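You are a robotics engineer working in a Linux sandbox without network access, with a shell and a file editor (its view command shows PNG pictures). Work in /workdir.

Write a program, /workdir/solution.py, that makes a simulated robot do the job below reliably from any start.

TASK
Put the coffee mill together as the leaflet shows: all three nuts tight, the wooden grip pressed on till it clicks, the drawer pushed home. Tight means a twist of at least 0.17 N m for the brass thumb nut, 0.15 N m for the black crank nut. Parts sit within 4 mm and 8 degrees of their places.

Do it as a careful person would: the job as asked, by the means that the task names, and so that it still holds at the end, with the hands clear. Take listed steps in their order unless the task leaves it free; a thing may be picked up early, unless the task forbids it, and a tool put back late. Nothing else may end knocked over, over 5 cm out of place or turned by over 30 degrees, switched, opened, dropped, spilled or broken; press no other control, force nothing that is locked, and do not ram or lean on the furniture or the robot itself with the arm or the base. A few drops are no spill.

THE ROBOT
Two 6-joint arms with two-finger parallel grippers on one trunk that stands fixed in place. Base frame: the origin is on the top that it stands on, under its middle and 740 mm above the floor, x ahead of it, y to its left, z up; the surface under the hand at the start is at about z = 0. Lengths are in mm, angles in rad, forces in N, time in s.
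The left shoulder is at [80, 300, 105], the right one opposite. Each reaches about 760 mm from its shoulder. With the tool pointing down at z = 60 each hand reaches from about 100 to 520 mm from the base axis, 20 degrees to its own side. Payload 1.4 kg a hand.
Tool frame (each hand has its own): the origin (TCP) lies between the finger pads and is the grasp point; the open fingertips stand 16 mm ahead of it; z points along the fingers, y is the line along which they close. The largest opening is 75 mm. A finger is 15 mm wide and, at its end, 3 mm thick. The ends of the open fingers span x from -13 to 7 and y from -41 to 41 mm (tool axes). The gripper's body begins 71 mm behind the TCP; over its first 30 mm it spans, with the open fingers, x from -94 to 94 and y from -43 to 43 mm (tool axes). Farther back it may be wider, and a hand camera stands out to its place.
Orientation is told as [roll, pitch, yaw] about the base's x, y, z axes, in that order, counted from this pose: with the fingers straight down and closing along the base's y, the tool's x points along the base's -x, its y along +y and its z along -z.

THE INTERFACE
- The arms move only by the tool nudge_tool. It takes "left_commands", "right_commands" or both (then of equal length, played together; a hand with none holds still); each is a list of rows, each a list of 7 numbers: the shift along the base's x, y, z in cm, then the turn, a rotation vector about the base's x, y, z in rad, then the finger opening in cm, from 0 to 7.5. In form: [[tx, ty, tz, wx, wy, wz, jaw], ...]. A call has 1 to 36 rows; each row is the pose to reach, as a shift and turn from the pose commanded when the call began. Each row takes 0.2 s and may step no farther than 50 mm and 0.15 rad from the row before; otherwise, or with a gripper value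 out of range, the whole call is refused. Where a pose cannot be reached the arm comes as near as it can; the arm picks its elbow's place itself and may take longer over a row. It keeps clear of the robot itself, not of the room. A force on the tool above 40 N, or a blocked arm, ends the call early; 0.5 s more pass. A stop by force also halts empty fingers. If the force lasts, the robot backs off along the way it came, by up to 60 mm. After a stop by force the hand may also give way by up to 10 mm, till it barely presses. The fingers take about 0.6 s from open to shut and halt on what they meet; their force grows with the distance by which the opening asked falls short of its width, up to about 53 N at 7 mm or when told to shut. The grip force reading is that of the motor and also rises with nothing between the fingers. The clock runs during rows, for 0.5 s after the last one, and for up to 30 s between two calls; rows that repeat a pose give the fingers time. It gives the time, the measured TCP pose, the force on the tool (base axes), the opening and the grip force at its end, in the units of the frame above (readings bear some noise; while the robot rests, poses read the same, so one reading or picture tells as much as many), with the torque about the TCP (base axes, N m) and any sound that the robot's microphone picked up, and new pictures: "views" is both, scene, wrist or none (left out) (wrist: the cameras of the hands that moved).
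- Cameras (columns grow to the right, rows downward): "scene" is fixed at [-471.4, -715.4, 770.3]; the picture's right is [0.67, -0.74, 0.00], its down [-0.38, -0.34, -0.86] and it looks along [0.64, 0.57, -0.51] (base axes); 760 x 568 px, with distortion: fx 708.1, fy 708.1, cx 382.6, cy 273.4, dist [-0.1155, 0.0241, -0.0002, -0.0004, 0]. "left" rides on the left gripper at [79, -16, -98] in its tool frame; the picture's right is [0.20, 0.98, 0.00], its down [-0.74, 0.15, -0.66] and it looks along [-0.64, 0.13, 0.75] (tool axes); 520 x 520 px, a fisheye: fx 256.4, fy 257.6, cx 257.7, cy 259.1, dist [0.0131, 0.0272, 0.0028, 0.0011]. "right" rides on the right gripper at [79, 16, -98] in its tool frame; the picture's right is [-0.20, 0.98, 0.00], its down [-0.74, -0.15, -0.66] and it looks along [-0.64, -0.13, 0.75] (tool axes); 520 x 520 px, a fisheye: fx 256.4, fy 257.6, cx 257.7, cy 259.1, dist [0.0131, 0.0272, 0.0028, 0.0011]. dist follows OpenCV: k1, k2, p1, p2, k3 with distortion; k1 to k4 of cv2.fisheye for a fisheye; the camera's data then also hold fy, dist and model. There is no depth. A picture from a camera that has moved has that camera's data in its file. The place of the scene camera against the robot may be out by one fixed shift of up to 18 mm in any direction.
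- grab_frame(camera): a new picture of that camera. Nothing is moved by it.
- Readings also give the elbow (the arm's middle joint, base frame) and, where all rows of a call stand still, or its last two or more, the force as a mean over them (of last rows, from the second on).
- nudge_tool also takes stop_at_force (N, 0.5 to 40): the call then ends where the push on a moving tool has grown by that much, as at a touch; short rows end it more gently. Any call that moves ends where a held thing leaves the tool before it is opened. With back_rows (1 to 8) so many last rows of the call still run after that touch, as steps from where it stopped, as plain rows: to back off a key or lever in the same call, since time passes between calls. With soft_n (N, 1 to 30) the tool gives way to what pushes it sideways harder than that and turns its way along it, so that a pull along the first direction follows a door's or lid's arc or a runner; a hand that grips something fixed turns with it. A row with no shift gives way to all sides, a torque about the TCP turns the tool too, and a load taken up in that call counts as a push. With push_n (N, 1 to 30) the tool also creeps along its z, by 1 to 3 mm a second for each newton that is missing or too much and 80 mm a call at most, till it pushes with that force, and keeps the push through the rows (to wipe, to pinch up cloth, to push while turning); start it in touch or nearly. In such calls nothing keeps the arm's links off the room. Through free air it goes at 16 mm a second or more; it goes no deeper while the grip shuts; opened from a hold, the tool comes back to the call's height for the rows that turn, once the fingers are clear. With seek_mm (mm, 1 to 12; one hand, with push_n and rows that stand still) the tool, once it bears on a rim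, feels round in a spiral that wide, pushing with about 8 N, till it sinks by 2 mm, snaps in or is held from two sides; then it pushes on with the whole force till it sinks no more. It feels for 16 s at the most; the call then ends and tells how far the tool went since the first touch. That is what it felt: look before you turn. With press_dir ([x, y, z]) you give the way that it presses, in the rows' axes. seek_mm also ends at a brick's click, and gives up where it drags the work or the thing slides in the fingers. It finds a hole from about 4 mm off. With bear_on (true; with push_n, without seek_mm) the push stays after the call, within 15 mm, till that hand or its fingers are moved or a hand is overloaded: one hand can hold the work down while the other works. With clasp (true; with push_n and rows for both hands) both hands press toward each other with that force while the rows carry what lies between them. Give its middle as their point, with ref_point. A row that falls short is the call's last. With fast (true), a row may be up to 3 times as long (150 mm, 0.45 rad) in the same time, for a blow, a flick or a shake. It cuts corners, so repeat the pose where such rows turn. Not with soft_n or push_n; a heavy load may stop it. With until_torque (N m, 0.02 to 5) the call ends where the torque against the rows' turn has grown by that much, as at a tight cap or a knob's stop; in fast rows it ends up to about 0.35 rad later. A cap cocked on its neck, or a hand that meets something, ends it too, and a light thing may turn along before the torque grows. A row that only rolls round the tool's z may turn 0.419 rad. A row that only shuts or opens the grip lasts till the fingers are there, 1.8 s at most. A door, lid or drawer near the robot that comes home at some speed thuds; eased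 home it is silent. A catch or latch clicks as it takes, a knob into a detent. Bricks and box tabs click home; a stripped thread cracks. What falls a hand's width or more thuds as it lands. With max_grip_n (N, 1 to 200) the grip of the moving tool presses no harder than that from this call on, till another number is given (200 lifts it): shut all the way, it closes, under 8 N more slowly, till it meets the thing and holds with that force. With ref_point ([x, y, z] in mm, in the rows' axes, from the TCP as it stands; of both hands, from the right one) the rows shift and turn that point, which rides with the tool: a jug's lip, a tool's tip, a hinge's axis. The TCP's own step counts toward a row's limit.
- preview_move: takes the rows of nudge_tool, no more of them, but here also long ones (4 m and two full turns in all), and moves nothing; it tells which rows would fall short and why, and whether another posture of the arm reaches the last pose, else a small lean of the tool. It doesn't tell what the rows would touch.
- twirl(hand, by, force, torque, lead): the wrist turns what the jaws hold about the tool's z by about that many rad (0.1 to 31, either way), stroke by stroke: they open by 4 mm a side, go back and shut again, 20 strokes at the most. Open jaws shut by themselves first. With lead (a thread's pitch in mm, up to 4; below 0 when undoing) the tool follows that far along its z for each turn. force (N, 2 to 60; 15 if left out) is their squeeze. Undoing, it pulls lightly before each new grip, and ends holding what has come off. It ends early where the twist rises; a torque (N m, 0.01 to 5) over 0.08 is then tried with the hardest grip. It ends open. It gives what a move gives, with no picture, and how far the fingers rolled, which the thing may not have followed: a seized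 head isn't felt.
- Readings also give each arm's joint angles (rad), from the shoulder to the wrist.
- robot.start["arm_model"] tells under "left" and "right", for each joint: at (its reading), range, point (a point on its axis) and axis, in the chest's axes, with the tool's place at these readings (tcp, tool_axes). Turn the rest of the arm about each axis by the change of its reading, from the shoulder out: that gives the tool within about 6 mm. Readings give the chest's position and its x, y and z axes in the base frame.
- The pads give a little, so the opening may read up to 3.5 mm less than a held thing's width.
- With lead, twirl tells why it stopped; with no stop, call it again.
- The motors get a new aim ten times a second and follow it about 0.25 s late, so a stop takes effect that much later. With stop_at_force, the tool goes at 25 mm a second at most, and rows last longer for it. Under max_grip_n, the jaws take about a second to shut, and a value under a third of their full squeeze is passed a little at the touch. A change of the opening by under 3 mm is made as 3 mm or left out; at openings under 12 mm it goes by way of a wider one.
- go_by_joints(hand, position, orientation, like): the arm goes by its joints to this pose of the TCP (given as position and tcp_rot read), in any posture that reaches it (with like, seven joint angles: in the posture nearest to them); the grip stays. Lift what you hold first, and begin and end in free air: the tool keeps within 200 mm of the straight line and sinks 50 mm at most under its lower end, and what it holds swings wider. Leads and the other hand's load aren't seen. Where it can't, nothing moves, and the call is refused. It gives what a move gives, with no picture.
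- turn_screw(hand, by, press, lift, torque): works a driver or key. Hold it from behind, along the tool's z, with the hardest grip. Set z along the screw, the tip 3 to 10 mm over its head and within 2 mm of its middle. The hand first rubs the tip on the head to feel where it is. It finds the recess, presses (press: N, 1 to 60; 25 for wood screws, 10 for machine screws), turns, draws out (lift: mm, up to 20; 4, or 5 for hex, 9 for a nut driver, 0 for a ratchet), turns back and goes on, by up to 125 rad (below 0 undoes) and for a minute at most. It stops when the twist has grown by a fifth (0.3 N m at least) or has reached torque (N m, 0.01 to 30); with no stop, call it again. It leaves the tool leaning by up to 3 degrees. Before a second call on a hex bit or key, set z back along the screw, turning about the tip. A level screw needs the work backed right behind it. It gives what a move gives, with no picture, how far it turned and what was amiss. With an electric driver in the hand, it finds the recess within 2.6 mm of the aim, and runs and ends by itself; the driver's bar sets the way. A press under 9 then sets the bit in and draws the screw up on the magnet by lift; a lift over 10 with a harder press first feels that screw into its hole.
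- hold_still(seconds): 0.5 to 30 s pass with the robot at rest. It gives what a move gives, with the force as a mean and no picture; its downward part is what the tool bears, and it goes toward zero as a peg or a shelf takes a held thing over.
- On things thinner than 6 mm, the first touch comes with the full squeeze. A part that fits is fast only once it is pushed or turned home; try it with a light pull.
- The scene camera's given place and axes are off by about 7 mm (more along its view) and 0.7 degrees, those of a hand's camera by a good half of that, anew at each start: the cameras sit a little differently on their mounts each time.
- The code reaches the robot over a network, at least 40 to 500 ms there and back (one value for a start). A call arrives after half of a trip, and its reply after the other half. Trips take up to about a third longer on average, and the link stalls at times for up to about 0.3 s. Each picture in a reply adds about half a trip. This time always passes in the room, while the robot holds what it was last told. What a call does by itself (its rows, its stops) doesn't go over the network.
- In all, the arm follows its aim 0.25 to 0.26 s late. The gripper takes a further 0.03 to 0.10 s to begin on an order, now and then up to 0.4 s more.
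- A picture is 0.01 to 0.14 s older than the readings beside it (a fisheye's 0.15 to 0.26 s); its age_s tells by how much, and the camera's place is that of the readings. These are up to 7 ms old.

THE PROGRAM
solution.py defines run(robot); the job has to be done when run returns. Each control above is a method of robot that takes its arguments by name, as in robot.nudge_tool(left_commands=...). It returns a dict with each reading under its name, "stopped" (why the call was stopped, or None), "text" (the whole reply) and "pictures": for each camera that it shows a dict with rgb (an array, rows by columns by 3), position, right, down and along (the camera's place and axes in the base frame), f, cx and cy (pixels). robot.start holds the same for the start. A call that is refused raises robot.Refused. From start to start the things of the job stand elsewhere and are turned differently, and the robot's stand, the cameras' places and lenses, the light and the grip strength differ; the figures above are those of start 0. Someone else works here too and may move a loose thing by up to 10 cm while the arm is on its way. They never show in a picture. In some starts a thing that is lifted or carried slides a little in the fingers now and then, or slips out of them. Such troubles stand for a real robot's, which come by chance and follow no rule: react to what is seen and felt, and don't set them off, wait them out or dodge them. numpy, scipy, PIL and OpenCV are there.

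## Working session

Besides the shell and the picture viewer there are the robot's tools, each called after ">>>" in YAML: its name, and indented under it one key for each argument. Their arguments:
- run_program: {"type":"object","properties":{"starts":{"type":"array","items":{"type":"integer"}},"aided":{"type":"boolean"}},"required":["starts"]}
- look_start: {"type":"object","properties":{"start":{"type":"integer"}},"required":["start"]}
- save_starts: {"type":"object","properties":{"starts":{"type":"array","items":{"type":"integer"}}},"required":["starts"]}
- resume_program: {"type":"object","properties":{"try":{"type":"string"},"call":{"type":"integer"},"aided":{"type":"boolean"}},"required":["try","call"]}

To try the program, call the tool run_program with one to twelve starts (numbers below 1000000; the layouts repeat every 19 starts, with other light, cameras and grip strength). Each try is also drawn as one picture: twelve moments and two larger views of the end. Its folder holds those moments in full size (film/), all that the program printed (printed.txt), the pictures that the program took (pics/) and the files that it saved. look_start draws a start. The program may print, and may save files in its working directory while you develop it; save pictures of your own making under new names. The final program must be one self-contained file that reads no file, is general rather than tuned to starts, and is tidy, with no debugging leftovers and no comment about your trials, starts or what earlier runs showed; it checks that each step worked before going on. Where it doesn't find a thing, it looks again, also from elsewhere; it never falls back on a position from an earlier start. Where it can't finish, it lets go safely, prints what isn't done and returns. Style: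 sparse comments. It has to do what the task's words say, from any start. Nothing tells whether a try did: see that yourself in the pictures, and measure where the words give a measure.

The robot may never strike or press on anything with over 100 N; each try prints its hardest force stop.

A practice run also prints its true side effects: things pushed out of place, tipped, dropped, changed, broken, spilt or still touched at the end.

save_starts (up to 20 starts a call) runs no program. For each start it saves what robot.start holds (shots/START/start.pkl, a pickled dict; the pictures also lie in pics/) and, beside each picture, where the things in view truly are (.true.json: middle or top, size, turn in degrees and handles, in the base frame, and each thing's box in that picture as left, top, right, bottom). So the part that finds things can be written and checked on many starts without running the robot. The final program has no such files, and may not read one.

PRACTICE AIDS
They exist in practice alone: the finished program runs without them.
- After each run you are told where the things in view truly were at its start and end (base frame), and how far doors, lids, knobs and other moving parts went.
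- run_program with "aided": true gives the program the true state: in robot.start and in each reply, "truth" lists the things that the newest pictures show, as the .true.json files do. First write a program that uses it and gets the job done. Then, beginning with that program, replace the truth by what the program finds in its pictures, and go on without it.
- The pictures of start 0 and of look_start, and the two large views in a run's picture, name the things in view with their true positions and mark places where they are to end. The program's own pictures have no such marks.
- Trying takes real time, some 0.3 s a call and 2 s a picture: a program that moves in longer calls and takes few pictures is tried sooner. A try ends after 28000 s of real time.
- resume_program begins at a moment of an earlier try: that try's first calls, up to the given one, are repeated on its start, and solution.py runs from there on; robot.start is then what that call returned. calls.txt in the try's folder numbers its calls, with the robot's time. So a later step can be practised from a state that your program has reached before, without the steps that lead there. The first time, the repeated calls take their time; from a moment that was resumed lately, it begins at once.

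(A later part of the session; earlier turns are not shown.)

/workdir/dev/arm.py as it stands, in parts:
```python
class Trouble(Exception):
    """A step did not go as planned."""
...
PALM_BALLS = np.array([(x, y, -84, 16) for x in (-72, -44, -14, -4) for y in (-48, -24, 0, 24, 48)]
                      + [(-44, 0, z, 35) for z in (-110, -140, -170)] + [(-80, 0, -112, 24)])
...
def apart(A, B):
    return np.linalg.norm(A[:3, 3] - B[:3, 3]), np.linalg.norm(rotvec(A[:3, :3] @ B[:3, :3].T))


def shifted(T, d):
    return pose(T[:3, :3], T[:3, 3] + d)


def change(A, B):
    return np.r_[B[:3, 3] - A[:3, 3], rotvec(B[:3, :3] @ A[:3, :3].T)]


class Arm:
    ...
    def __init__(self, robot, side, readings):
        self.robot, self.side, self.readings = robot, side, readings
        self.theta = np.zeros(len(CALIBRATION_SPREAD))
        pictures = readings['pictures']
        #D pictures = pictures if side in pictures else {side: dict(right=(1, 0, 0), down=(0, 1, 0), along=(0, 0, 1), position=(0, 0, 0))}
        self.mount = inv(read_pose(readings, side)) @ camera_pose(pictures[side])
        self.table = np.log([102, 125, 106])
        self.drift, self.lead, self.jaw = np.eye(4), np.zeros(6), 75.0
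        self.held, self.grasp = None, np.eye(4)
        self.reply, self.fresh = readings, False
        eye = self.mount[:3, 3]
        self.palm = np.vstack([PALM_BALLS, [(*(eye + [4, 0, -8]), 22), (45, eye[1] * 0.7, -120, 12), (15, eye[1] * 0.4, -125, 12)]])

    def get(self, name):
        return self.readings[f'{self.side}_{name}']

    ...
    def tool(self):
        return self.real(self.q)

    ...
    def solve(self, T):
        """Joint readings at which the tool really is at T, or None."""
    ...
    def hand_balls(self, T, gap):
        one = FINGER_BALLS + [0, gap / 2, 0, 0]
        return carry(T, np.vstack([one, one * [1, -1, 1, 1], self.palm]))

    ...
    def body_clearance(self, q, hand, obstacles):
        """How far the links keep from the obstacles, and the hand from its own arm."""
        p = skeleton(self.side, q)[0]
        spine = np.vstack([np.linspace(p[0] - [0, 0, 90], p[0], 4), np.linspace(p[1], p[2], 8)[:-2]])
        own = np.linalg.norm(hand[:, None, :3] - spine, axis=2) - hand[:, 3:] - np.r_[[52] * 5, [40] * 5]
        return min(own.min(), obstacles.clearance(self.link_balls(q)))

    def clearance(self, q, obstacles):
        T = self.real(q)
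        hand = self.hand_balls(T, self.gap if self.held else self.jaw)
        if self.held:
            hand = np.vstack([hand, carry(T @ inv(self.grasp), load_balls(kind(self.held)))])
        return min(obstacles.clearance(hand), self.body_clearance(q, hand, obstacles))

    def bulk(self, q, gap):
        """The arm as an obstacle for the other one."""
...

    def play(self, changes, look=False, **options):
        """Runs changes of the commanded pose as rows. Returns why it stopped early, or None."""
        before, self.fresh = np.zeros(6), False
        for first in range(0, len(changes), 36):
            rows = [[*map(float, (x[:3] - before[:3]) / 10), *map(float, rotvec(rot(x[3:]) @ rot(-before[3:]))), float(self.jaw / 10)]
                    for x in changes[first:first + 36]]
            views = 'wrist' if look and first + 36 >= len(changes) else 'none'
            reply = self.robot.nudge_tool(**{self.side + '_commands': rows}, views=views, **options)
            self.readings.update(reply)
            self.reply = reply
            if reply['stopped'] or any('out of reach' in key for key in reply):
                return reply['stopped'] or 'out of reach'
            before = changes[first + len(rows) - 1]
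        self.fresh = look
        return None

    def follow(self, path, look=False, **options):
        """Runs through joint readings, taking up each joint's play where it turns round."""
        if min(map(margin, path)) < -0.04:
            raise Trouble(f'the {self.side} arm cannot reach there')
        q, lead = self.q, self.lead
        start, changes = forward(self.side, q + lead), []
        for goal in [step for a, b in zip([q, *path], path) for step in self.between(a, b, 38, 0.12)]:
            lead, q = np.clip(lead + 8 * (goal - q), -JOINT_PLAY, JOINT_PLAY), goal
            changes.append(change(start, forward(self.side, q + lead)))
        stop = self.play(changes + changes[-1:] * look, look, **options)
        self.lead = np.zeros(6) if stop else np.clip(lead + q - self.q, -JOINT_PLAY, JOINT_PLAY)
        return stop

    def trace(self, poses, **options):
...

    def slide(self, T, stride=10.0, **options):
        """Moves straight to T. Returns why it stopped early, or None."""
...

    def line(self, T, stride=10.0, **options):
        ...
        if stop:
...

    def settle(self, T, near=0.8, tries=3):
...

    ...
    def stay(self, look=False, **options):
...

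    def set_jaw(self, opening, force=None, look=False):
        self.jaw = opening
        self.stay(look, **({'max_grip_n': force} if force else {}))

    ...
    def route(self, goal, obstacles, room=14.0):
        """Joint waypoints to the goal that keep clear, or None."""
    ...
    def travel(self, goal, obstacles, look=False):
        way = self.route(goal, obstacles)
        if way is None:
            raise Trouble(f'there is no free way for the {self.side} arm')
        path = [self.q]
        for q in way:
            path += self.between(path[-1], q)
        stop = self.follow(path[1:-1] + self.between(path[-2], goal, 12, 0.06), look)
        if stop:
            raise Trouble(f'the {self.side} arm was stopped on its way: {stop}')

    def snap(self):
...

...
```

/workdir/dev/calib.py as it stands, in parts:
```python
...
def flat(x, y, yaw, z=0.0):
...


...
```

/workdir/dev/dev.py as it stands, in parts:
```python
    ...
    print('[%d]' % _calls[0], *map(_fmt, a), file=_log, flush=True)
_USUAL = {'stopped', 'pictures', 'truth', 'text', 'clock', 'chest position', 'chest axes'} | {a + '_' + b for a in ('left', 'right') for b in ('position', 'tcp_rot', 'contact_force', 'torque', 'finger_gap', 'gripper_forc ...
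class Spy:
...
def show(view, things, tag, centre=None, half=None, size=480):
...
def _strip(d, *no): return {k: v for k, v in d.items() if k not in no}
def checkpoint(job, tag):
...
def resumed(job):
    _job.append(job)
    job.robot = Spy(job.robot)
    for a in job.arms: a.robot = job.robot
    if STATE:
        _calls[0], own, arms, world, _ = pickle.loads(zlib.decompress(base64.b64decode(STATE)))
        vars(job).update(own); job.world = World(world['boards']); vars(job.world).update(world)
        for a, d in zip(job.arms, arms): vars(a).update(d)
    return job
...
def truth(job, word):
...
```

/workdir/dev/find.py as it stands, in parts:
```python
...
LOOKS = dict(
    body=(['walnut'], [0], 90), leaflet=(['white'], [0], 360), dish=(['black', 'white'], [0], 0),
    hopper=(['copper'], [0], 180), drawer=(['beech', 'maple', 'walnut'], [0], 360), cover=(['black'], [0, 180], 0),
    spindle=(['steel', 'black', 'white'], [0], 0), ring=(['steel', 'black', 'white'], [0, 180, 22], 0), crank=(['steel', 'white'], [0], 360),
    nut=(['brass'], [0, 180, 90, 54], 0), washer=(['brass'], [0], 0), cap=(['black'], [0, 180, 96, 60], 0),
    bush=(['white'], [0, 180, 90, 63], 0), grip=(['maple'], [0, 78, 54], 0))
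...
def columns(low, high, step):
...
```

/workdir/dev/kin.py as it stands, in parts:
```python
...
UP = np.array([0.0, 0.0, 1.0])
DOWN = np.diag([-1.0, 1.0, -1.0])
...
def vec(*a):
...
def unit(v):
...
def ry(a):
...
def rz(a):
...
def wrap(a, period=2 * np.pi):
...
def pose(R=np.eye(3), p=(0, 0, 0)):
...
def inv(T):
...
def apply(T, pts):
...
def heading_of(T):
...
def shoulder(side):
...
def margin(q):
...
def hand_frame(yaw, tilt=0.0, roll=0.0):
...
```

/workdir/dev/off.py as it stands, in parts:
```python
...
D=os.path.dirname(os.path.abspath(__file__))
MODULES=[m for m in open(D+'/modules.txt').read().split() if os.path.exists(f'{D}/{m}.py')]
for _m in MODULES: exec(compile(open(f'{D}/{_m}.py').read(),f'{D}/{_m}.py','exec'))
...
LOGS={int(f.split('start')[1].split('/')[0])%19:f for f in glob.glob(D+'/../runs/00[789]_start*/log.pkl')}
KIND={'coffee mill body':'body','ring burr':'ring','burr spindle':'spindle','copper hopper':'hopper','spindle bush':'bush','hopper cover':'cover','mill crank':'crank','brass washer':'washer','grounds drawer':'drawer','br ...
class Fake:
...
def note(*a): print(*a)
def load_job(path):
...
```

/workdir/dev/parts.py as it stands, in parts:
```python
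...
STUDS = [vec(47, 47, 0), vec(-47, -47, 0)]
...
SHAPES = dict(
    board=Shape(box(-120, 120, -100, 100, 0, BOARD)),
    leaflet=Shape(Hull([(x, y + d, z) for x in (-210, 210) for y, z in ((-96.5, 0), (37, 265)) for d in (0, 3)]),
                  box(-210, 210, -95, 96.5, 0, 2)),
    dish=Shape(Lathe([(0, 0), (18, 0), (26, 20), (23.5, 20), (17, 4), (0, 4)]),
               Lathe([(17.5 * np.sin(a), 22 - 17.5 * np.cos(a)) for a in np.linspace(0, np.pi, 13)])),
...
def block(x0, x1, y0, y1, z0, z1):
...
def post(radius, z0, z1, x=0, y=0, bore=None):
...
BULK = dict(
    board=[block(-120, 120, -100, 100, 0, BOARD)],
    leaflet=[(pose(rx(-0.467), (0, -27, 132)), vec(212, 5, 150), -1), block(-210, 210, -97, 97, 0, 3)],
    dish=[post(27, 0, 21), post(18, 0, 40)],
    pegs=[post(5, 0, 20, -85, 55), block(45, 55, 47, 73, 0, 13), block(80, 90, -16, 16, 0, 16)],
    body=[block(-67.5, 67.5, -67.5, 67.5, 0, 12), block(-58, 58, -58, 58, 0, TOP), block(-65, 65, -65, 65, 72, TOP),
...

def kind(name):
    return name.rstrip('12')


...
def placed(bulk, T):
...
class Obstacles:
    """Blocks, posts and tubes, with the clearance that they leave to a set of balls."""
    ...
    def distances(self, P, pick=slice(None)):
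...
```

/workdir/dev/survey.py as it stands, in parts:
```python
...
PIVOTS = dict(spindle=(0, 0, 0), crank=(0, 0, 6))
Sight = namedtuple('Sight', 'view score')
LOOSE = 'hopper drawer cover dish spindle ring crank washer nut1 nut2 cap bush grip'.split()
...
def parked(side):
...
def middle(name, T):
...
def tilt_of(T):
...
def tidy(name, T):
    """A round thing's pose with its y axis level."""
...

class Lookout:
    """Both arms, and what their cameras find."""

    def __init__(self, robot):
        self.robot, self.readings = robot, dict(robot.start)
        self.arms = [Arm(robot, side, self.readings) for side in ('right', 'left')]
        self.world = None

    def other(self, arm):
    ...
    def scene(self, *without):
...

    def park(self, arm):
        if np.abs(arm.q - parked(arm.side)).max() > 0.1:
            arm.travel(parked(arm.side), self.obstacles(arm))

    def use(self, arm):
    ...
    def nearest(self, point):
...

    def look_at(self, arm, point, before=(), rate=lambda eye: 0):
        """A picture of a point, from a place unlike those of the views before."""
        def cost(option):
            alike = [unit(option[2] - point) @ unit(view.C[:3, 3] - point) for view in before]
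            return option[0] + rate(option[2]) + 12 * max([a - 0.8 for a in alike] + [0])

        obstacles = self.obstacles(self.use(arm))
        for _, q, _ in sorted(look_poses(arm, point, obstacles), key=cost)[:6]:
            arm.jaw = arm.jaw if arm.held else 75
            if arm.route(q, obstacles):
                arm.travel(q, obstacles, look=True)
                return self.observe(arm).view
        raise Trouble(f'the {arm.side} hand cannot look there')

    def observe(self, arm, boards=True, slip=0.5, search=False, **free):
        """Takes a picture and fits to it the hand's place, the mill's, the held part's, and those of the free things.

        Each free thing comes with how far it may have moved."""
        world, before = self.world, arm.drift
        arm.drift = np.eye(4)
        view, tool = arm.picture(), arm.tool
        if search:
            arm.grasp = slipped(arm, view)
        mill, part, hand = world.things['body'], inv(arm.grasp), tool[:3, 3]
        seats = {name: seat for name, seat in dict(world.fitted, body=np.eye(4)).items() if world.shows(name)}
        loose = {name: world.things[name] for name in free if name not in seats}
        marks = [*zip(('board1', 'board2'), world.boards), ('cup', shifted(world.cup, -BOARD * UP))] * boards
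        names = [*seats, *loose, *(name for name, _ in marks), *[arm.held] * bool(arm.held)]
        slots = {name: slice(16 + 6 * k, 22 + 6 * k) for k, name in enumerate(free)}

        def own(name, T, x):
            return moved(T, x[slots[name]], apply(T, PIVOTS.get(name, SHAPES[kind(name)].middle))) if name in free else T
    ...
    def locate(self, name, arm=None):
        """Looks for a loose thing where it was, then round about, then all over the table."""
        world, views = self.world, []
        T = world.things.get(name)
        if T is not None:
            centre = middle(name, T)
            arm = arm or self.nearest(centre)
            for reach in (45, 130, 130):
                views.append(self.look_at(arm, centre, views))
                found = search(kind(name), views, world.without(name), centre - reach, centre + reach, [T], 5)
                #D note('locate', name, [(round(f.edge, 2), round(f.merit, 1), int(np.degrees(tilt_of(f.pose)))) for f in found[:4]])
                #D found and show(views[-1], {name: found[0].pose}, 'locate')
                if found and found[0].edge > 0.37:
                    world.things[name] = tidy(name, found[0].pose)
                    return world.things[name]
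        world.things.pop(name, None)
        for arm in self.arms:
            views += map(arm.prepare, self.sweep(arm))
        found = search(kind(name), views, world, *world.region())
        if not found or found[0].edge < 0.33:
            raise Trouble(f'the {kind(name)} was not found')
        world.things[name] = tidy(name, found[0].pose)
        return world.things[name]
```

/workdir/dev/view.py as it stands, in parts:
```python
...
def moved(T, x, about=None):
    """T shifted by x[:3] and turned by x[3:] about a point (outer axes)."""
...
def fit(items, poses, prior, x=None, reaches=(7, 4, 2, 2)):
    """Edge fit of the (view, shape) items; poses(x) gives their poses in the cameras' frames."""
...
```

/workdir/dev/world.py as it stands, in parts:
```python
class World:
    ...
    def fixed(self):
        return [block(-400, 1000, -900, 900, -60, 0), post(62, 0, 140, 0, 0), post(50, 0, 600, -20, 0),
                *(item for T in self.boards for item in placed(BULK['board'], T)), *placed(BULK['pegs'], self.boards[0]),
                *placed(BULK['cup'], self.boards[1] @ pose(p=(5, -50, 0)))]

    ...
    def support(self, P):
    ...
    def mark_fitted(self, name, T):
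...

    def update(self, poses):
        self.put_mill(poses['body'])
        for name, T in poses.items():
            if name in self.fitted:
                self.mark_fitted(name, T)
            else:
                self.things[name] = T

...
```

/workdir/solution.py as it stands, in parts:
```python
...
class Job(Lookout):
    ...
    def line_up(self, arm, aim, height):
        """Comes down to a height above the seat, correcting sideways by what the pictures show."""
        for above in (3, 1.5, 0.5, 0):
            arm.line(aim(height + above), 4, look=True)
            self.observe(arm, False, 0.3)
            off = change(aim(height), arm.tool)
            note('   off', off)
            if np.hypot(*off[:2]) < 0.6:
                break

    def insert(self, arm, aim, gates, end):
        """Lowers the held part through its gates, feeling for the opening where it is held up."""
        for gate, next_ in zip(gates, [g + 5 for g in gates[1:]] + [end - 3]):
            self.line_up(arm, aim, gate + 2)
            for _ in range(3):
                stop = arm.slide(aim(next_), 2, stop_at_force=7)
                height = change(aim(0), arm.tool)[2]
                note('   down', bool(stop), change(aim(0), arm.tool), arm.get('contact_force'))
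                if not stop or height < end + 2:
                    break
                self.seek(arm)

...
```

```bash
cd /workdir/dev; cat > plan.py <<'E'
Grasp = namedtuple('Grasp', 'pose width cost tilt')
Plan = namedtuple('Plan', 'arm grasp pick place cost')

# Where a part is taken: the point between the pads, its width there, and the headings of the hand (degrees).
HOLDS = dict(
    ring=[((0, 0, 11), 43.4, [0])], spindle=[((0, 0, 68), 9.8, [0]), ((0, 0, 80), 9.8, [0])],
    hopper=[((0, 0, 47), 60.4, range(0, 180, 15))], nut=[((0, 0, 14), 24.3, [0])], bush=[((0, 0, 14), 23.9, [0])],
    cover=[((0, 0, 9), 35.4, [0])], washer=[((0, 0, 1.4), 21.5, [0])], cap=[((0, 0, 15.3), 28, [0])],
    grip=[((0, 0, 24), 28.8, [0])], crank=[((0, 0, 8), 20, [0, 180])],
    drawer=[((0, y, 26), 55.4, [90, 270]) for y in (16, 28, 40)])
HOLDS_UPSIDE_DOWN = dict(
    HOLDS, nut=[((0, 0, 9.5), 24.3, [0])], bush=[((0, 0, 8.3), 23.9, [0])], cap=[((0, 0, 14.5), 28, [0])],
    ring=[((0, 0, 7), 43.4, [0])], cover=[((0, 0, 2), 60.8, [0])], hopper=[((0, 0, 10), 59.5, [0])])


def grasps(name, tilts=range(-50, 71, 10), depths=(4, 8, 11)):
    found = []
    for tilt in tilts:
        for point, width, headings in (HOLDS_UPSIDE_DOWN if abs(tilt) > 110 else HOLDS)[name]:
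            for heading in headings:
                R = hand_frame(np.radians(heading), np.radians(tilt))
                for depth in depths:
                    across = depth / 7 if abs(tilt) > 110 else np.clip(-1 + depth * tilt / 150, -1.5, 2)
                    G = pose(R, point - R @ vec(across, 0, depth))
                    found.append(Grasp(G, width, min(abs(tilt) / 40, 1.8) ** 2 + (depth / 11) ** 2, tilt))
    return sorted(found, key=lambda g: g.cost)


def opened(width, room=7):
    return min(width + 2 * room, 75)


def strain(arm, T, gaps, obstacles, least=1.0):
    """A cost for having the hand at T, or None where it cannot be."""
    q = arm.solve(T)
    if margin(q) < 0.05:
        return None
    hand = np.vstack([arm.hand_balls(T, gap) for gap in gaps])
    clear = obstacles.clearance(hand, least + 11)
    if clear < least or arm.body_clearance(q, hand, obstacles) < 8:
        return None
    return 0.5 * np.exp((least - clear) / 2.5) + np.exp((0.05 - margin(q)) / 0.08) + 0.08 * q[5] ** 2 + 0.1 * q[4] ** 2


def total(costs):
    """The sum of costs that are worked out one by one; None as soon as one is."""
    result = 0
    for cost in costs:
        if cost is None:
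            return None
        result += cost
    return result


def backed(T, by):
    return T @ pose(p=(0, 0, -by))


def turned(T, angle, centre):
    return moved(T, vec(0, 0, 0, 0, 0, angle), centre)


def cheapest(options, cost):
    rated = [(c, k) for k, c in enumerate(map(cost, options)) if c is not None]
    return (min(rated)[0], options[min(rated)[1]]) if rated else (None, None)


def spun(name, T, G, step=10):
    """T @ G for all turns about its z that leave the part as it is."""
    return [T @ pose(rz(turn)) @ G for turn in np.radians(np.arange(0, 360, LOOKS[name][2] or step))]


def pick_cost(arm, T, width, obstacles):
    if T[2, 2] > -0.55 or abs(T[2, 1]) > 0.25:
        return None
    gap, far = opened(width), np.linalg.norm(T[:2, 3] - shoulder(arm.side)[:2])
    stages = [(T, [gap, width], 1.0), (backed(T, 18), [gap], 2), (backed(T, 40), [gap], 4), (shifted(T, 45 * UP), [width], 3)]
    cost = total(strain(arm, U, gaps, obstacles, least) for U, gaps, least in stages)
    return cost and cost + 20 * T[2, 1] ** 2 + (max(far - 380, 0) / 130) ** 2


def best_pick(arm, name, start, grasp, obstacles):
    if start is None:
        return 0, None
    return cheapest(spun(name, start, grasp.pose), lambda T: pick_cost(arm, T, grasp.width, obstacles))


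def place_cost(arm, T, width, obstacles, way):
    """`way` leads from the part's seat out into free air."""
    gap = opened(width, 4)
    stages = [(T, [width, gap], 0.6), (shifted(T, way), [width], 3), (shifted(T, way / 2), [width], 1.5),
              (shifted(T, 30 * UP), [gap], 1.5)]
    return total(strain(arm, U, gaps, obstacles, least) for U, gaps, least in stages)


def span(arm, T, centre, width, obstacles, limit=-3.4):
    """How far toward the limit the hand can turn from T about the upright through a point."""
    angles = np.linspace(0, limit, int(abs(limit) / 0.2) + 2)
    for angle, further in zip(angles, angles[1:]):
        if strain(arm, turned(T, further, centre), [width, opened(width)], obstacles, 2) is None:
            return abs(angle)
    return abs(limit)


def plan_carry(arms, name, start, choices, ends, cost, obstacles):
    """The cheapest way to take a part from its start (None: from anywhere) to one of ends(grasp), or None."""
    best = None
    for grasp in choices:
        for arm in arms:
            if best and grasp.cost > best.cost - 0.6:
                return best
            pick, at = best_pick(arm, name, start, grasp, obstacles)
            if pick is None or best and grasp.cost + pick > best.cost - 0.3:
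                continue
            place, to = cheapest(ends(grasp), lambda T: cost(arm, T, grasp))
            if place is not None and (best is None or grasp.cost + pick + place < best.cost):
                best = Plan(arm, grasp, at, to, grasp.cost + pick + place)
    return best


def plan_strokes(arms, name, seat, obstacles):
    """The hold on a nut from which the hand can turn it farthest clockwise: a plan whose cost is that angle."""
    best = Plan(None, None, None, None, 0)
    for grasp in grasps(name, range(10, 50, 5), [8]):
        for arm in arms:
            poses = spun(name, seat, grasp.pose)
            free = [total(strain(arm, shifted(T, UP * up), [grasp.width, opened(grasp.width)], obstacles, 2) for up in (0, 7))
                    is not None for T in poses]
            for k, T in enumerate(poses):
                steps = next((n for n in range(19) if not free[k - n]), 19) - 1
                if np.radians(10 * steps) > best.cost * 1.1 and place_cost(arm, T, opened(grasp.width), obstacles, 35 * UP):
                    best = Plan(arm, grasp, None, T, np.radians(10 * steps))
    return best


def set_on(name, T, grasp, spot):
    """The hand's pose T, shifted so that the held part stands on the spot."""
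    part = T @ inv(grasp)
    return shifted(T, spot - [*apply(part, SHAPES[name].middle)[:2], apply(part, SHAPES[name].corners)[:, 2].min()])


def look_poses(arm, point, obstacles, far=165.0):
    """Joint readings from which the hand's camera sees a point clear of the fingers, easiest first."""
    found = []
    outward = np.arctan2(*(point - shoulder(arm.side))[1::-1])
    for reach in (far, far + 40, far + 90):
        for tilt in (0, 15, 30, 45):
            for swing in (0, -30, 30, -60, 60, -95, 95):
                for angle in (8, 24):
                    R = hand_frame(outward + np.radians(swing), np.radians(tilt))
                    T = pose(R, point - R @ (arm.mount[:3, 3] + reach * ry(-np.radians(angle))[:, 2]))
                    cost, eye = strain(arm, T, [75], obstacles, 14), apply(T, arm.mount[:3, 3])
                    if cost is not None:
                        hidden = obstacles.distances(np.linspace(point + unit(eye - point) * 25, eye, 16)).min() < 6
                        found.append((cost + (reach - far) / 60 + (tilt + angle - 20) ** 2 / 2500 + 3 * hidden, arm.solve(T), eye))
    return sorted(found, key=lambda f: f[0])
E
cat > handle.py <<'E'
SIDE_TILT = dict(cap=96)


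class Handler(Lookout):
    """Takes things up, stands them up and passes them from one hand to the other by way of the table."""

    def go(self, arm, T, **free):
        arm.travel(arm.solve(T), self.airspace(arm), look=True)
        return self.observe(arm, search=bool(arm.held), **free)

    def pick(self, name, plan):
        arm, world, width, sort = self.use(plan.arm), self.world, plan.grasp.width, kind(name)
        was = world.things[name]
        leeway = {name: world.leeway(sort, was) * 0.5}
        arm.jaw = min(width + 36, 75)
        if (self.go(arm, backed(plan.pick, 40), **leeway).score[name] or 0) < 0.27:
            raise Trouble(f'the {LABELS[sort]} is no longer where it was seen')
        T = shifted(plan.pick, middle(name, world.things[name]) - middle(name, was))
        if LOOKS[sort][2]:
            T = world.things[name] @ inv(was) @ plan.pick
        arm.jaw = opened(width)
        arm.line(backed(T, 18))
        if arm.slide(T, 4, stop_at_force=14) and apart(arm.tool, T)[0] > 5:
            raise Trouble(f'the fingers met something on their way to the {LABELS[sort]}')
        arm.settle(T, 2.0, 2)
        arm.set_jaw(0, 40, look=True)
        #D note('gripped', name, arm.gap, width, change(T, arm.tool))
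        if not width - 4.5 < arm.gap < width + 2.5:
            raise Trouble(f'the {LABELS[sort]} was missed')
        self.observe(arm, **leeway)
        part = min(spun(sort, world.things.pop(name), np.eye(4), 2), key=lambda U: apart(U @ plan.grasp.pose, arm.tool)[1])
        grasp = inv(part) @ arm.tool
        arm.hold(name, grasp @ pose(p=(0, apply(inv(grasp), plan.grasp.pose[:3, 3])[1], 0)))
        #D note('in hand', change(inv(plan.grasp.pose), inv(arm.grasp)), apply(inv(arm.tool) @ part, plan.grasp.pose[:3, 3])[1])
        arm.line(shifted(arm.tool, UP * 45), 8)
        return arm

    def put_down(self, arm, T, spot):
        name = arm.held
        self.go(arm, shifted(T, 45 * UP))
        T = set_on(kind(name), T, arm.grasp, spot)
        arm.line(shifted(T, 8 * UP), 8)
        arm.slide(shifted(T, -2 * UP), 2, stop_at_force=6)
        #D note('put down', name, change(T, arm.tool), np.degrees(tilt_of(arm.part)))
        if arm.tool[2, 3] > T[2, 3] + 9:
            raise Trouble(f'something lies where the {LABELS[kind(name)]} was to be put down')
        self.world.things[name] = tidy(name, arm.part)
        arm.release(5)
        arm.line(shifted(arm.tool, 45 * UP), 8)

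    def spots(self, name, near):
        """Level, open places on the boards and between them, the best first."""
        world, radius = self.world, SHAPES[kind(name)].radius
        grid = columns((150, world.boards[0][1, 3] - 90), (430, world.boards[1][1, 3] + 90), 15).reshape(-1, 3)
        grid[:, 2] = world.support(grid)
        around = grid[:, None] + (radius + 14) * np.array([rz(a)[:, 0] for a in np.arange(8) * np.pi / 4])
        grid = grid[np.ptp(world.support(around), axis=1) == 0]
        room = Obstacles(self.scene(name)).distances(grid + 12 * UP, slice(3, None)).min(0) - radius
        tall = Obstacles(world.bulk(name)).distances(grid + 70 * UP).min(0)
        cost = np.linalg.norm(grid - near, axis=1) / 200 + (55 / np.maximum(room, 1)) ** 2 + (90 / np.maximum(tall, 1)) ** 2
        found = []
        for k in np.argsort(cost):
            if room[k] > 18 and all(np.linalg.norm(grid[k] - spot) > 55 for spot in found):
                found.append(grid[k])
        return found[:14]

    def plan_shift(self, name, start, rest, spot, arms=None, choices=None):
        """A carry that leaves the part on the spot, resting at a tilt (degrees)."""
        sort, obstacles = kind(name), Obstacles(self.scene(name))

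        def off(T, grasp):
            return abs(np.degrees(tilt_of(T @ inv(grasp.pose))) - rest)

        def ends(grasp):
            level = grasp.tilt - np.sign(grasp.tilt) * rest
            tilts = {np.sign(level) * max(abs(level) - lean, 0) for lean in ((0, 7, 14) if abs(level) > 30 else (0,))}
            return [set_on(sort, pose(hand_frame(yaw, np.radians(tilt))), grasp.pose, spot)
                    for tilt in tilts if -52 < tilt < 56 for yaw in np.arange(18) * np.pi / 9]

        def cost(arm, T, grasp):
            place = place_cost(arm, T, grasp.width, obstacles, 45 * UP)
            return place and place + (off(T, grasp) / 12) ** 2

        choices = choices or grasps(sort, range(-175, 180, 5), (8, 11))
        return plan_carry(arms or self.arms, sort, start, choices, ends, cost, obstacles)

    def shift(self, name, ending):
        """Carries a part one stage nearer to standing where the ending's hand can take it."""
        sort, start, obstacles = kind(name), self.world.things[name], Obstacles(self.scene(name))
        tilt, spots = np.degrees(tilt_of(start)), self.spots(name, middle(name, start))
        side = SIDE_TILT.get(sort, 90)

        def handy(spot):
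            stands = [flat(*spot[:2], yaw, spot[2]) for yaw in np.radians(np.arange(0, LOOKS[sort][2] or 1, 45))]
            return any(best_pick(ending.arm, sort, T, ending.grasp, obstacles)[0] for T in stands)

        good = [spot for spot in spots if handy(spot)]
        tries = [(side, spots[:5])] if tilt > 125 else [(0, good[:4]), (0, spots[:3] if tilt > 30 else [])]
        tries.append((tilt, [spot for spot in self.spots(name, vec(280, start[1, 3] / 2, 0))
                             if np.linalg.norm(spot - middle(name, start)) > 35][:5]))
        for rest, places in tries:
            for spot in places:
                plan = self.plan_shift(name, start, rest, spot)
                if plan:
                    #D note('shift', name, tilt, '->', rest, plan.arm.side, spot, plan.grasp.tilt, plan.cost, np.degrees(np.arccos(-plan.pick[2, 2])), np.degrees(np.arccos(-plan.place[2, 2])), np.degrees(tilt_of(plan.place @ inv(plan.grasp.pose))))
                    return self.put_down(self.pick(name, plan), plan.place, spot)
        raise Trouble(f'the {LABELS[sort]} lies where it cannot be taken')

    def fetch(self, name, planner):
        """Takes a part up as planner(start) plans, once it lies so that there is such a plan."""
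        for _ in range(7):
            plan = planner(self.locate(name))
            if plan:
                #D note('plan', name, plan.arm.side, plan.cost, np.degrees(np.arccos(-plan.pick[2, 2])), np.degrees(np.arccos(-plan.place[2, 2])), plan.grasp.pose[:3, 3])
                self.pick(name, plan)
                return plan
            ending = planner(None)
            if ending is None:
                raise Trouble(f'no hand can bring the {LABELS[kind(name)]} to its place')
            self.shift(name, ending)
        raise Trouble(f'the {LABELS[kind(name)]} could not be stood up')

    def lay_aside(self, arm):
        """Puts down whatever the hand holds."""
        name, tilt = arm.held, np.degrees(tilt_of(pose(arm.grasp[:3, :3] @ DOWN)))
        sort, obstacles = kind(name), Obstacles(self.scene())
        for spot in self.spots(name, arm.tool[:3, 3] * [1, 1, 0]):
            upright = [set_on(sort, pose(rz(yaw)) @ arm.grasp, arm.grasp, spot) for yaw in np.arange(18) * np.pi / 9]
            plain = [set_on(sort, pose(hand_frame(yaw, lean)), arm.grasp, spot) for yaw in np.arange(18) * np.pi / 9 for lean in (0.2, 0.6)]
            for ends in (upright, plain)[:1 + (tilt > 35)]:
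                _, T = cheapest(ends, lambda T: place_cost(arm, T, arm.gap, obstacles, 45 * UP))
                if T is not None:
                    return self.put_down(arm, T, spot)
        raise Trouble(f'there is no place to put the {LABELS[sort]} down')
E
cat > job.py <<'E'
# Each part's seat on the mill: its height, the heights above it at which the part must be lined up,
# and how far above it the part is let go.
Seat = namedtuple('Seat', 'height gates short')
SEATS = dict(
    ring=Seat(83.9, [4], 0), spindle=Seat(62, [38, 9], 0), hopper=Seat(83.5, [89, 44, 13], 0), nut=Seat(88.7, [8.3], 5.8),
    bush=Seat(125.8, [47, 25, 9], 0), cover=Seat(135.6, [37, 6], 0), crank=Seat(150.3, [22], 10), washer=Seat(162.5, [10], 4.5),
    cap=Seat(165.3, [7], 4.5), grip=Seat(11, [17], 0))
CRANK_ARM = 85.2
PITCH = 1.0
SEATED = vec(0.7, 0.7, 4, 0.05, 0.05, 0.05)


class Job(Handler):
    def seat(self, name):
        T = pose(p=UP * SEATS[kind(name)].height)
        if name == 'grip':
            return self.world.things['crank'] @ shifted(T, (CRANK_ARM, 0, 0))
        if name == 'hopper':
            T = T @ pose(rz(np.pi / 4))
        if kind(name) == 'nut':
            T = shifted(T, STUDS[int(name[3]) - 1])
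        return self.world.things['body'] @ T

    def height(self, arm):
        return arm.part[2, 3] - self.seat(arm.held)[2, 3]

    def bring(self, name, turns=(0,), extra=lambda arm, T, grasp, obstacles: 0):
        """Fetches a part to just above its seat. Returns the arm, and the hand's pose for each height above it."""
        sort, (_, gates, short) = kind(name), SEATS[kind(name)]
        lowest = short if name == 'washer' else 0

        def planner(start):
            obstacles = Obstacles(self.scene(name))
            goals = [self.seat(name) @ pose(rz(turn), UP * lowest) for turn in turns]

            def cost(arm, T, grasp):
                place = place_cost(arm, T, grasp.width, obstacles, UP * (gates[0] + 14 - lowest))
                return place and total([place, extra(arm, T, grasp, obstacles)])

            return plan_carry(self.arms, sort, start, grasps(sort), lambda g: [T for goal in goals for T in spun(sort, goal, g.pose)],
                              cost, obstacles)

        plan = self.fetch(name, planner)
        arm, spin = plan.arm, pose(rz(heading_of(inv(self.seat(name)) @ plan.place @ inv(plan.grasp.pose))))

        def aim(height):
            return shifted(self.seat(name) @ spin @ arm.grasp, UP * height)

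        self.go(arm, aim(gates[0] + 14), boards=False)
        return arm, aim

    def line_up(self, arm, aim, height, rounds=4):
        """Comes down to a height above the seat, correcting sideways by what the pictures show."""
        for above in (3, 1.5, 0.5, 0)[-rounds:]:
            arm.line(aim(height + above), 4, look=True)
            self.observe(arm, False, 0.3)
            off = change(aim(height), arm.tool)
            #D note('   off', off)
            if np.hypot(*off[:2]) < 0.7:
                break

    def lower(self, arm, by, force=7):
        stop = arm.slide(shifted(arm.tool, -by * UP), 2, stop_at_force=force)
        #D note('   down', bool(stop), arm.part[:3, 3] - self.seat(arm.held)[:3, 3], arm.get('contact_force'))
        return stop

    def seek(self, arm):
        arm.stay(push_n=6, seek_mm=4, press_dir=[0, 0, -1])
        #D note('   seek', arm.reply['stopped'], [v for k, v in arm.reply.items() if 'touch' in k], arm.part[:3, 3] - self.seat(arm.held)[:3, 3], arm.get('contact_force'))
        arm.play([vec(0, 0, 2, 0, 0, 0)])

    def insert(self, arm, aim, gates, end):
        """Lowers the held part through its gates, feeling for the opening where it is held up."""
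        for gate, goal in zip(gates, [g + 4 for g in gates[1:]] + [end]):
            for attempt in range(3):
                self.line_up(arm, aim, gate + 2, 4 if gate == gates[0] or attempt else 2)
                beyond = 3 * (goal == end)
                self.lower(arm, self.height(arm) - goal + beyond)
                if self.height(arm) > goal + 2.2:
                    self.seek(arm)
                    self.lower(arm, max(self.height(arm) - goal + beyond, 1))
                if self.height(arm) < goal + 2.2:
                    break
                arm.line(aim(gate + 7), 4, look=True)
                self.observe(arm, False, search=True)
            else:
                raise Trouble(f'the {LABELS[kind(arm.held)]} does not go down')

    def let_go(self, arm, height=0.0):
        """Leaves the held part on the mill and checks that it is at that height above its seat."""
        name = arm.held
        seat = self.seat(name)
        self.world.mark_fitted(name, seat @ pose(rz(heading_of(inv(seat) @ arm.part)), UP * height))
        arm.release(4)
        self.check(arm, name, height)

    def check(self, arm, name, height=0.0):
        arm.line(shifted(arm.tool, UP * 30), 7, look=True)
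        score = self.observe(arm, False, **{name: SEATED}).score[name]
        off = change(self.seat(name), self.world.things[name])[:3] - UP * height
        #D note('check', name, score, off, np.degrees(tilt_of(self.world.things[name])), [t[:4] for t in truth(self, TRUE[kind(name)]) if t[0][2] > 60])

    def put_on(self, name):
        arm, aim = self.bring(name)
        self.insert(arm, aim, SEATS[name].gates, SEATS[name].short + 3 * (name == 'washer'))
        self.let_go(arm)

    def start_nut(self, name):
        """Sets a nut on its thread and gives it a first turn."""
        _, gates, short = SEATS[kind(name)]

        def stroke(arm, T, grasp, obstacles):
            angle = span(arm, shifted(T, short * UP), self.seat(name)[:3, 3], grasp.width, obstacles, -2.4)
            return 5 / angle if angle > 0.95 else None

        arm, aim = self.bring(name, extra=stroke)
        self.line_up(arm, aim, gates[0] + 2)
        self.lower(arm, self.height(arm) - short + 3)
        self.seek(arm)
        centre = self.seat(name)[:3, 3]
        angle = span(arm, aim(short), centre, arm.gap, self.obstacles(arm), -2.4)
        arm.swing(centre, -angle, 0.5, until_torque=0.12)
        #D note('   first stroke', angle, arm.reply['stopped'], arm.part[:3, 3] - centre, arm.get('contact_force'))
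        self.let_go(arm, short)

    def tighten(self, name, torque, plan):
        """Screws a nut down stroke by stroke, till two firm strokes in a row have met the torque."""
        arm, width, stroke, world = plan.arm, plan.grasp.width, plan.cost, self.world
        hold = inv(self.seat(name)) @ plan.place
        arm.jaw = opened(width)
        self.go(arm, shifted(plan.place, 35 * UP), boards=False, **{name: SEATED})
        height = np.clip(world.things[name][2, 3] - self.seat(name)[2, 3], 0, 7)
        arm.line(shifted(self.seat(name) @ hold, (height + 10) * UP), look=True)
        self.observe(arm, False, **{name: SEATED * 0.5})
        centre, start, firm, met = self.seat(name)[:3, 3], self.seat(name) @ hold, False, 0
        #D note('tighten', name, arm.side, stroke, plan.grasp.tilt, height)
        arm.line(shifted(start, height * UP), 4)
        for _ in range(int(56 / stroke) + 8):
            arm.settle(shifted(start, height * UP), 2.0, 1)
            arm.set_jaw(0, 60 if firm else 15)
            if abs(arm.gap - width) > 4:
                raise Trouble(f'the fingers missed the {LABELS[kind(name)]}')
            if firm:
                stop = arm.swing(centre, -min(stroke, 1.1), step=0.028, until_torque=torque)
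            else:
                stop = arm.swing(centre, -stroke, stroke / 2 / np.pi * PITCH + 0.6, until_torque=0.14)
            angle = wrap(heading_of(start @ inv(arm.tool)) - stroke / 2) + stroke / 2
            #D note('   turn', _, firm, stop and stop[:60], angle, (arm.tool @ inv(plan.grasp.pose))[:3, 3] - centre, arm.get('contact_force'), arm.get('torque')[2], arm.gap)
            arm.set_jaw(opened(width))
            met = met + 1 if firm and stop and 'torque' in stop else 0
            if met == 2:
                world.mark_fitted(name, self.seat(name))
                return self.check(arm, name)
            #D if stop: arm.snap(); note('   true', [t[:4] for t in truth(self, TRUE[kind(name)]) + truth(self, 'mill crank') if t[0][2] > 60])
            firm, height = bool(stop), max(height - angle / 2 / np.pi * PITCH, 0)
            arm.trace([turned(shifted(start, height * UP), -a, centre) for a in np.linspace(angle, 0, int(abs(angle) / 0.11) + 2)[1:]])
        raise Trouble(f'the {LABELS[kind(name)]} does not come tight')

    def screw_on_nut(self, name):
        if name not in self.world.fitted:
            self.start_nut(name)
        plan = plan_strokes(self.arms, 'nut', self.seat(name), Obstacles(self.scene(name)))
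        if plan.cost < 0.5:
            raise Trouble('no hand can turn the thumb nut')
        self.use(plan.arm)
        self.tighten(name, 0.3, plan)

    def far_side(self):
        """The heading from the spindle toward the shoulder that is farther from it."""
        centre = self.seat('crank')[:3, 3]
        x, y, _ = shoulder(self.other(self.nearest(centre)).side) - centre
        return np.arctan2(y, x + 130)

    def put_on_crank(self):
        """Rests the crank on the spindle's square, and turns it till it drops on."""
        _, gates, short = SEATS['crank']
        centre, quarter = self.seat('crank')[:3, 3], 1.75

        def swing(arm, T, grasp, obstacles):
            if span(arm, shifted(T, 3 * UP), centre, grasp.width, obstacles, -quarter) == quarter:
                return 3 * wrap(heading_of(T @ inv(grasp.pose)) - quarter - self.far_side()) ** 2

        arm, aim = self.bring('crank', np.arange(24) * np.pi / 12, swing)
        self.insert(arm, aim, gates, short)
        arm.swing(self.seat('crank')[:3, 3], -quarter, step=0.05, push_n=4, press_dir=[0, 0, -1])
        #D note('   swung', self.height(arm))
        arm.play([vec(0, 0, 1.5, 0, 0, 0)])
        self.lower(arm, max(self.height(arm), 0) + 3)
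        if self.height(arm) > 3:
            raise Trouble("the crank does not drop onto the spindle's square")
        self.let_go(arm)

    def find_crank(self):
        """Looks which way the crank points."""
        world, centre = self.world, self.seat('crank')[:3, 3]
        view = self.look_at(self.nearest(centre), centre + 10 * UP, far=230)
        world.turn_crank(crank_turn(view, world))

    def fork(self, arm, crank, obstacles):
        """The best pose for open fingers on both sides of the crank's end."""
        def cost(option):
            T, price = option
            return total([price, *(strain(arm, backed(T, by), [30], obstacles, 1.5) for by in (0, 45))])

        frames = [(hand_frame(np.pi + yaw, tilt), 3 * yaw ** 2 + 3 * (tilt - 1.5) ** 2)
                  for yaw in (0, -0.3, 0.3, -0.55, 0.55) for tilt in (0.7, 0.95, 1.2, 1.45)]
        _, best = cheapest([(backed(crank @ pose(R, (CRANK_ARM, 0, 7)), 2), price) for R, price in frames], cost)
        return best and best[0]

    def plan_cap(self):
        plans = []
        for arm in self.arms:
            T = self.fork(arm, self.world.things['crank'], Obstacles(self.scene()))
            if T is not None:
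                obstacles = Obstacles(self.scene('cap') + arm.bulk(arm.solve(T), 30))
                plans.append((plan_strokes([self.other(arm)], 'cap', self.seat('cap'), obstacles), arm, T))
        return max((p for p in plans if p[0].cost > 1.3), key=lambda p: p[0].cost, default=None)

    def screw_on_cap(self):
        world = self.world
        if 'cap' not in world.fitted:
            self.start_nut('cap')
        self.find_crank()
        found = self.plan_cap()
        if found is None:
            self.turn_crank(self.far_side())
            found = self.plan_cap()
        if found is None:
            raise Trouble('no hand can hold the crank while the other turns its nut')
        plan, helper, T = found
        fork = inv(world.things['crank']) @ T
        self.use(helper).jaw = 44
        self.go(helper, backed(T, 45), boards=False)
        helper.jaw = 28
        helper.line(backed(world.things['crank'] @ fork, 25))
        helper.line(world.things['crank'] @ fork, 4)
        self.tighten('cap', 0.28, plan)
        self.park(plan.arm)
        helper.set_jaw(44)
        helper.line(backed(helper.tool, 45))

    def turn_crank(self, heading):
        """Takes the crank by its end and turns it, in as many goes as it takes."""
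        world = self.world
        for _ in range(6):
            crank, centre = world.things['crank'], self.seat('crank')[:3, 3]
            angle = wrap(heading - heading_of(crank))
            #D note('turn crank', np.degrees(angle))
            if abs(angle) < 0.05:
                return
            name = 'grip' if 'grip' in world.fitted else 'crank'
            point, width = ((CRANK_ARM, 0, 35), 28.8) if name == 'grip' else ((CRANK_ARM, 0, 20), 7.9)
            obstacles = Obstacles(self.scene('crank', 'grip'))

            def cost(option):
                arm, T = option
                place = place_cost(arm, T, opened(width), obstacles, 40 * UP)
                return place and place + 12 * (abs(angle) - span(arm, T, centre, width, obstacles, angle))

            poses = [backed(crank @ pose(hand_frame(yaw, tilt), point), 11) for yaw in np.arange(18) * np.pi / 9 for tilt in (0.3, 0.55, 0.8, 1.05)]
            _, best = cheapest([(arm, T) for arm in self.arms for T in poses], cost)
            if best is None:
                break
            arm, T = best
            hold, turn = inv(crank) @ T, np.sign(angle) * span(arm, T, centre, width, obstacles, angle)
            self.use(arm).jaw = opened(width, 10)
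            self.go(arm, shifted(T, 40 * UP), boards=False)
            arm.line(world.things['crank'] @ hold, 5)
            arm.set_jaw(0, 12)
            start = arm.tool
            arm.swing(self.seat('crank')[:3, 3], turn, step=0.07, stop_at_force=20)
            world.turn_crank(heading_of(arm.tool @ inv(start)))
            arm.set_jaw(opened(width))
            arm.line(shifted(arm.tool, 40 * UP), 7, look=True)
            self.observe(arm, False)
        raise Trouble('the crank could not be turned')

    def press_on_grip(self):
        self.find_crank()
        arm, aim = self.bring('grip')
        self.insert(arm, aim, SEATS['grip'].gates, 6)
        #D checkpoint(self, 'gripon')
        #D arm.set_jaw(0, 60)
        #D for f in (10, 15, 20, 25, 30):
        #D     arm.stay(push_n=f, press_dir=[0, 0, -1]); arm.play([np.zeros(6)] * 6, push_n=f, press_dir=[0, 0, -1]); arm.snap()
        #D     note('press', f, self.height(arm), arm.get('contact_force'), [t[:4] for t in truth(self, 'grip') + truth(self, 'body')])
        #D arm.play([vec(0, 0, 6, 0, 0, 0)])
        self.let_go(arm)


def run(robot):
    job = Job(robot)
E
python - <<'E'
s=open('arm.py').read()
s=s.replace('''    def set_jaw(self, opening''','''    def hold(self, name, grasp):
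        self.held, self.grasp, self.width = name, grasp, self.gap

    def release(self, room):
        self.held = None
        self.set_jaw(min(self.gap + 2 * room, 75))

    def set_jaw(self, opening''')
s=s.replace("        self.held, self.grasp = None, np.eye(4)\n","        self.held, self.grasp, self.width = None, np.eye(4), 0.0\n")
s=s.replace("""            self.reply = reply
            if reply""","""            self.reply = reply
            if self.held and self.gap < self.width * 0.6:
                name, self.held = self.held, None
                raise Trouble(f'the {LABELS[kind(name)]} slipped out of the fingers')
            if reply""")
s=s.replace("""        if min(map(margin, path)) < -0.04:""","""        if min(map(margin, path), default=0) < -0.04:""")
s=s.replace("""        way = self.route(goal, obstacles)
        if way is None:""","""        way = self.route(goal, obstacles) if margin(goal) > -0.04 else None
        if way is None:""")
s=s.replace("self.palm = np.vstack([PALM_BALLS, [(*(eye + [4, 0, -8]), 22),","self.palm = np.vstack([PALM_BALLS, [(*(eye + [4, 0, -8]), 24),")
open('arm.py','w').write(s)
s=open('parts.py').read()
s=s.replace("def kind(name):","""LABELS = dict(ring='ring burr', spindle='spindle', hopper='hopper', nut='thumb nut', bush='bush', cover='cover', crank='crank',
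              washer='washer', cap='crank nut', grip='wooden grip', drawer='drawer', body='mill', dish='dish')


def kind(name):""")
open('parts.py','w').write(s)
s=open('world.py').read()
s=s.replace('''        return [block(-400, 1000, -900, 900, -60, 0), post(62, 0, 140, 0, 0), post(50, 0, 600, -20, 0),
                *(item for T in self.boards for item in placed(BULK['board'], T)), *placed(BULK['pegs'], self.boards[0]),
                *placed(BULK['cup'], self.boards[1] @ pose(p=(5, -50, 0)))]''','''        """The table and the boards come first."""
        return [block(-400, 1000, -900, 900, -60, 0), *(item for T in self.boards for item in placed(BULK['board'], T)),
                post(62, 0, 140, 0, 0), post(50, 0, 600, -20, 0), *placed(BULK['pegs'], self.boards[0]),
                *placed(BULK['cup'], self.boards[1] @ pose(p=(5, -50, 0)))]''')
s=s.replace('''    def update(self''','''    def turn_crank(self, angle):
        centre = self.things['crank'][:3, 3]
        for name in {'crank', 'grip'} & set(self.fitted):
            self.mark_fitted(name, moved(self.things[name], vec(0, 0, 0, 0, 0, angle), centre))

    def update(self''')
open('world.py','w').write(s)
s=open('survey.py').read()
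s=s.replace('''    def park(self, arm):
        if np.abs(arm.q - parked(arm.side)).max() > 0.1:
            arm.travel(parked(arm.side), self.obstacles(arm))
''','''    def airspace(self, arm):
        """The obstacles for travel, which keeps above low things wherever they may have been put."""
        return Obstacles(self.obstacles(arm).items + [block(-400, 1000, -900, 900, -60, 28)])

    def park(self, arm):
        if np.abs(arm.q - parked(arm.side)).max() > 0.1:
            arm.travel(parked(arm.side), self.airspace(arm))
''')
s=s.replace("rate=lambda eye: 0):","rate=lambda eye: 0, far=165):").replace("obstacles = self.obstacles(self.use(arm))\n        for _, q, _ in sorted(look_poses(arm, point, obstacles), key","obstacles = self.airspace(self.use(arm))\n        for _, q, _ in sorted(look_poses(arm, point, obstacles, far), key")
s=s.replace("""        mill, part, hand = world""","""        free = {**{name: play for name, play in SWIVELS.items() if name in world.fitted}, **free}
        mill, part, hand = world""")
s=s.replace("Sight = namedtuple","SWIVELS = dict(crank=vec(0.2, 0.2, 0.3, 0.02, 0.02, 0.04), grip=vec(2, 2, 0.5, 0.005, 0.005, 0.005))\nSight = namedtuple")
s=s.replace('''class Lookout:''','''def crank_turn(view, world):
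    """How far the crank on the mill is turned from where it is thought to be."""
    crank, shape = world.things['crank'], SHAPES['crank']

    def tried(angle):
        T = moved(crank, vec(0, 0, 0, 0, 0, angle))
        f = fit([(view, shape)], lambda x: [inv(view.C) @ moved(T, x)], [0.7, 0.7, 0.7, 0.04, 0.04, 0.06], reaches=(6, 3, 2))
        return (f.score[0] - 0.2) * f.seen[0] ** 0.5, angle + f.x[5]

    found = [tried(angle) for angle in np.arange(0, 2 * np.pi, 0.1)]
    #D note('crank turn', found[0], sorted(found)[-3:], sorted(f for f in found if abs(wrap(f[1] - max(found)[1])) > .2)[-1])
    return max(found)[1] if max(found)[0] > max(1.3 * found[0][0], 1.5) else found[0][1]


class Lookout:''')
s=s.replace("raise Trouble(f'the {kind(name)} was not found')","raise Trouble(f'the {LABELS[kind(name)]} was not found')")
open('survey.py','w').write(s)
s=open('dev.py').read()
s+='''
TRUE = dict(ring='ring burr', spindle='burr spindle', hopper='copper hopper', nut='thumb', bush='bush', cover='cover', crank='mill crank', washer='washer', cap='black crank', grip='grip', drawer='drawer')
'''
s=s.replace("for a, d in zip(job.arms, arms): vars(a).update(d)","for a, d in zip(job.arms, arms): vars(a).update(_strip(d, 'palm', 'reply'))")
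open('dev.py','w').write(s)
open('modules.txt','w').write('kin cam solids view parts arm calib find world plan survey handle job\n')
E
cat > x1.py <<'E'
def _run(robot):
    job = resumed(Job(robot)); robot = job.robot; w = job.world
    job.screw_on_cap(); checkpoint(job, 'capdone')
    job.press_on_grip(); checkpoint(job, 'gripdone')
E
python build.py dev ../runs/025_start3/state_0467_washerdone.pkl x1.py
cat > t15.py <<'E'
from off import *
job=load_job('../runs/025_start3/state_0467_washerdone.pkl'); w=job.world
t0=time.time(); f=job.plan_cap(); print(f[0].arm.side,f[0].cost,f[0].grasp.tilt,f[1].side,time.time()-t0)
t0=time.time(); print(job.spots('cap',w.things['cap'][:3,3]),time.time()-t0)
for n in ('nut1','nut2'):
    t0=time.time(); p=plan_strokes(job.arms,'nut',job.seat(n),Obstacles(job.scene(n,'crank','cover','bush','washer'))); print(p.arm.side,p.cost,p.grasp.tilt,time.time()-t0)
t0=time.time(); p=job.plan_shift('grip',w.things['grip'],0,job.spots('grip',w.things['grip'][:3,3])[0]); print(p,time.time()-t0)
E
OMP_NUM_THREADS=1 python t15.py
```

```text
resume 025_start3 467
2165 lines
left 2.0943951023931953 25 right 1.8398902416229248
[array([ 225.  , -127.13,    8.  ]), array([ 210.  , -187.13,    8.  ]), array([ 285.  , -142.13,    8.  ]), array([345.  , 262.87,   8.  ]), array([255.  , -67.13,   8.  ]), array([345.  , 322.87,   8.  ]), array([345.  , 382.87,   8.  ]), array([405.  , -22.13,   0.  ]), array([420.  , 382.87,   0.  ]), array([285.  , 232.87,   8.  ]), array([ 210.  , -247.13,    8.  ]), array([405.  ,  37.87,   0.  ]), array([285.  , 382.87,   8.  ]), array([405.  , 172.87,   0.  ])] 0.018232107162475586
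left 2.792526803190927 10 0.7987921237945557
left 2.9670597283903604 25 0.9019448757171631
Plan(arm=<off.Arm object at 0x7f2b5db24ad0>, grasp=Grasp(pose=array([[-0.5 ,  0.  ,  0.87, -5.93],
       [ 0.  ,  1.  ,  0.  ,  0.  ],
       [-0.87,  0.  , -0.5 , 29.73],
       [ 0.  ,  0.  ,  0.  ,  1.  ]]), width=28.8, cost=2.7789256198347108, tilt=60), pick=array([[  -0.81,    0.57,   -0.16,  413.95],
       [   0.51,    0.8 ,    0.31, -176.1 ],
       [   0.31,    0.17,   -0.94,   20.66],
       [   0.  ,    0.  ,    0.  ,    1.  ]]), place=array([[  -0.1 ,   -0.98,    0.14,  209.23],
       [  -0.59,    0.17,    0.79, -146.5 ],
       [  -0.8 ,    0.  ,   -0.6 ,   39.3 ],
       [   0.  ,    0.  ,    0.  ,    1.  ]]), cost=np.float64(5.702132885912355)) 1.1708157062530518
```

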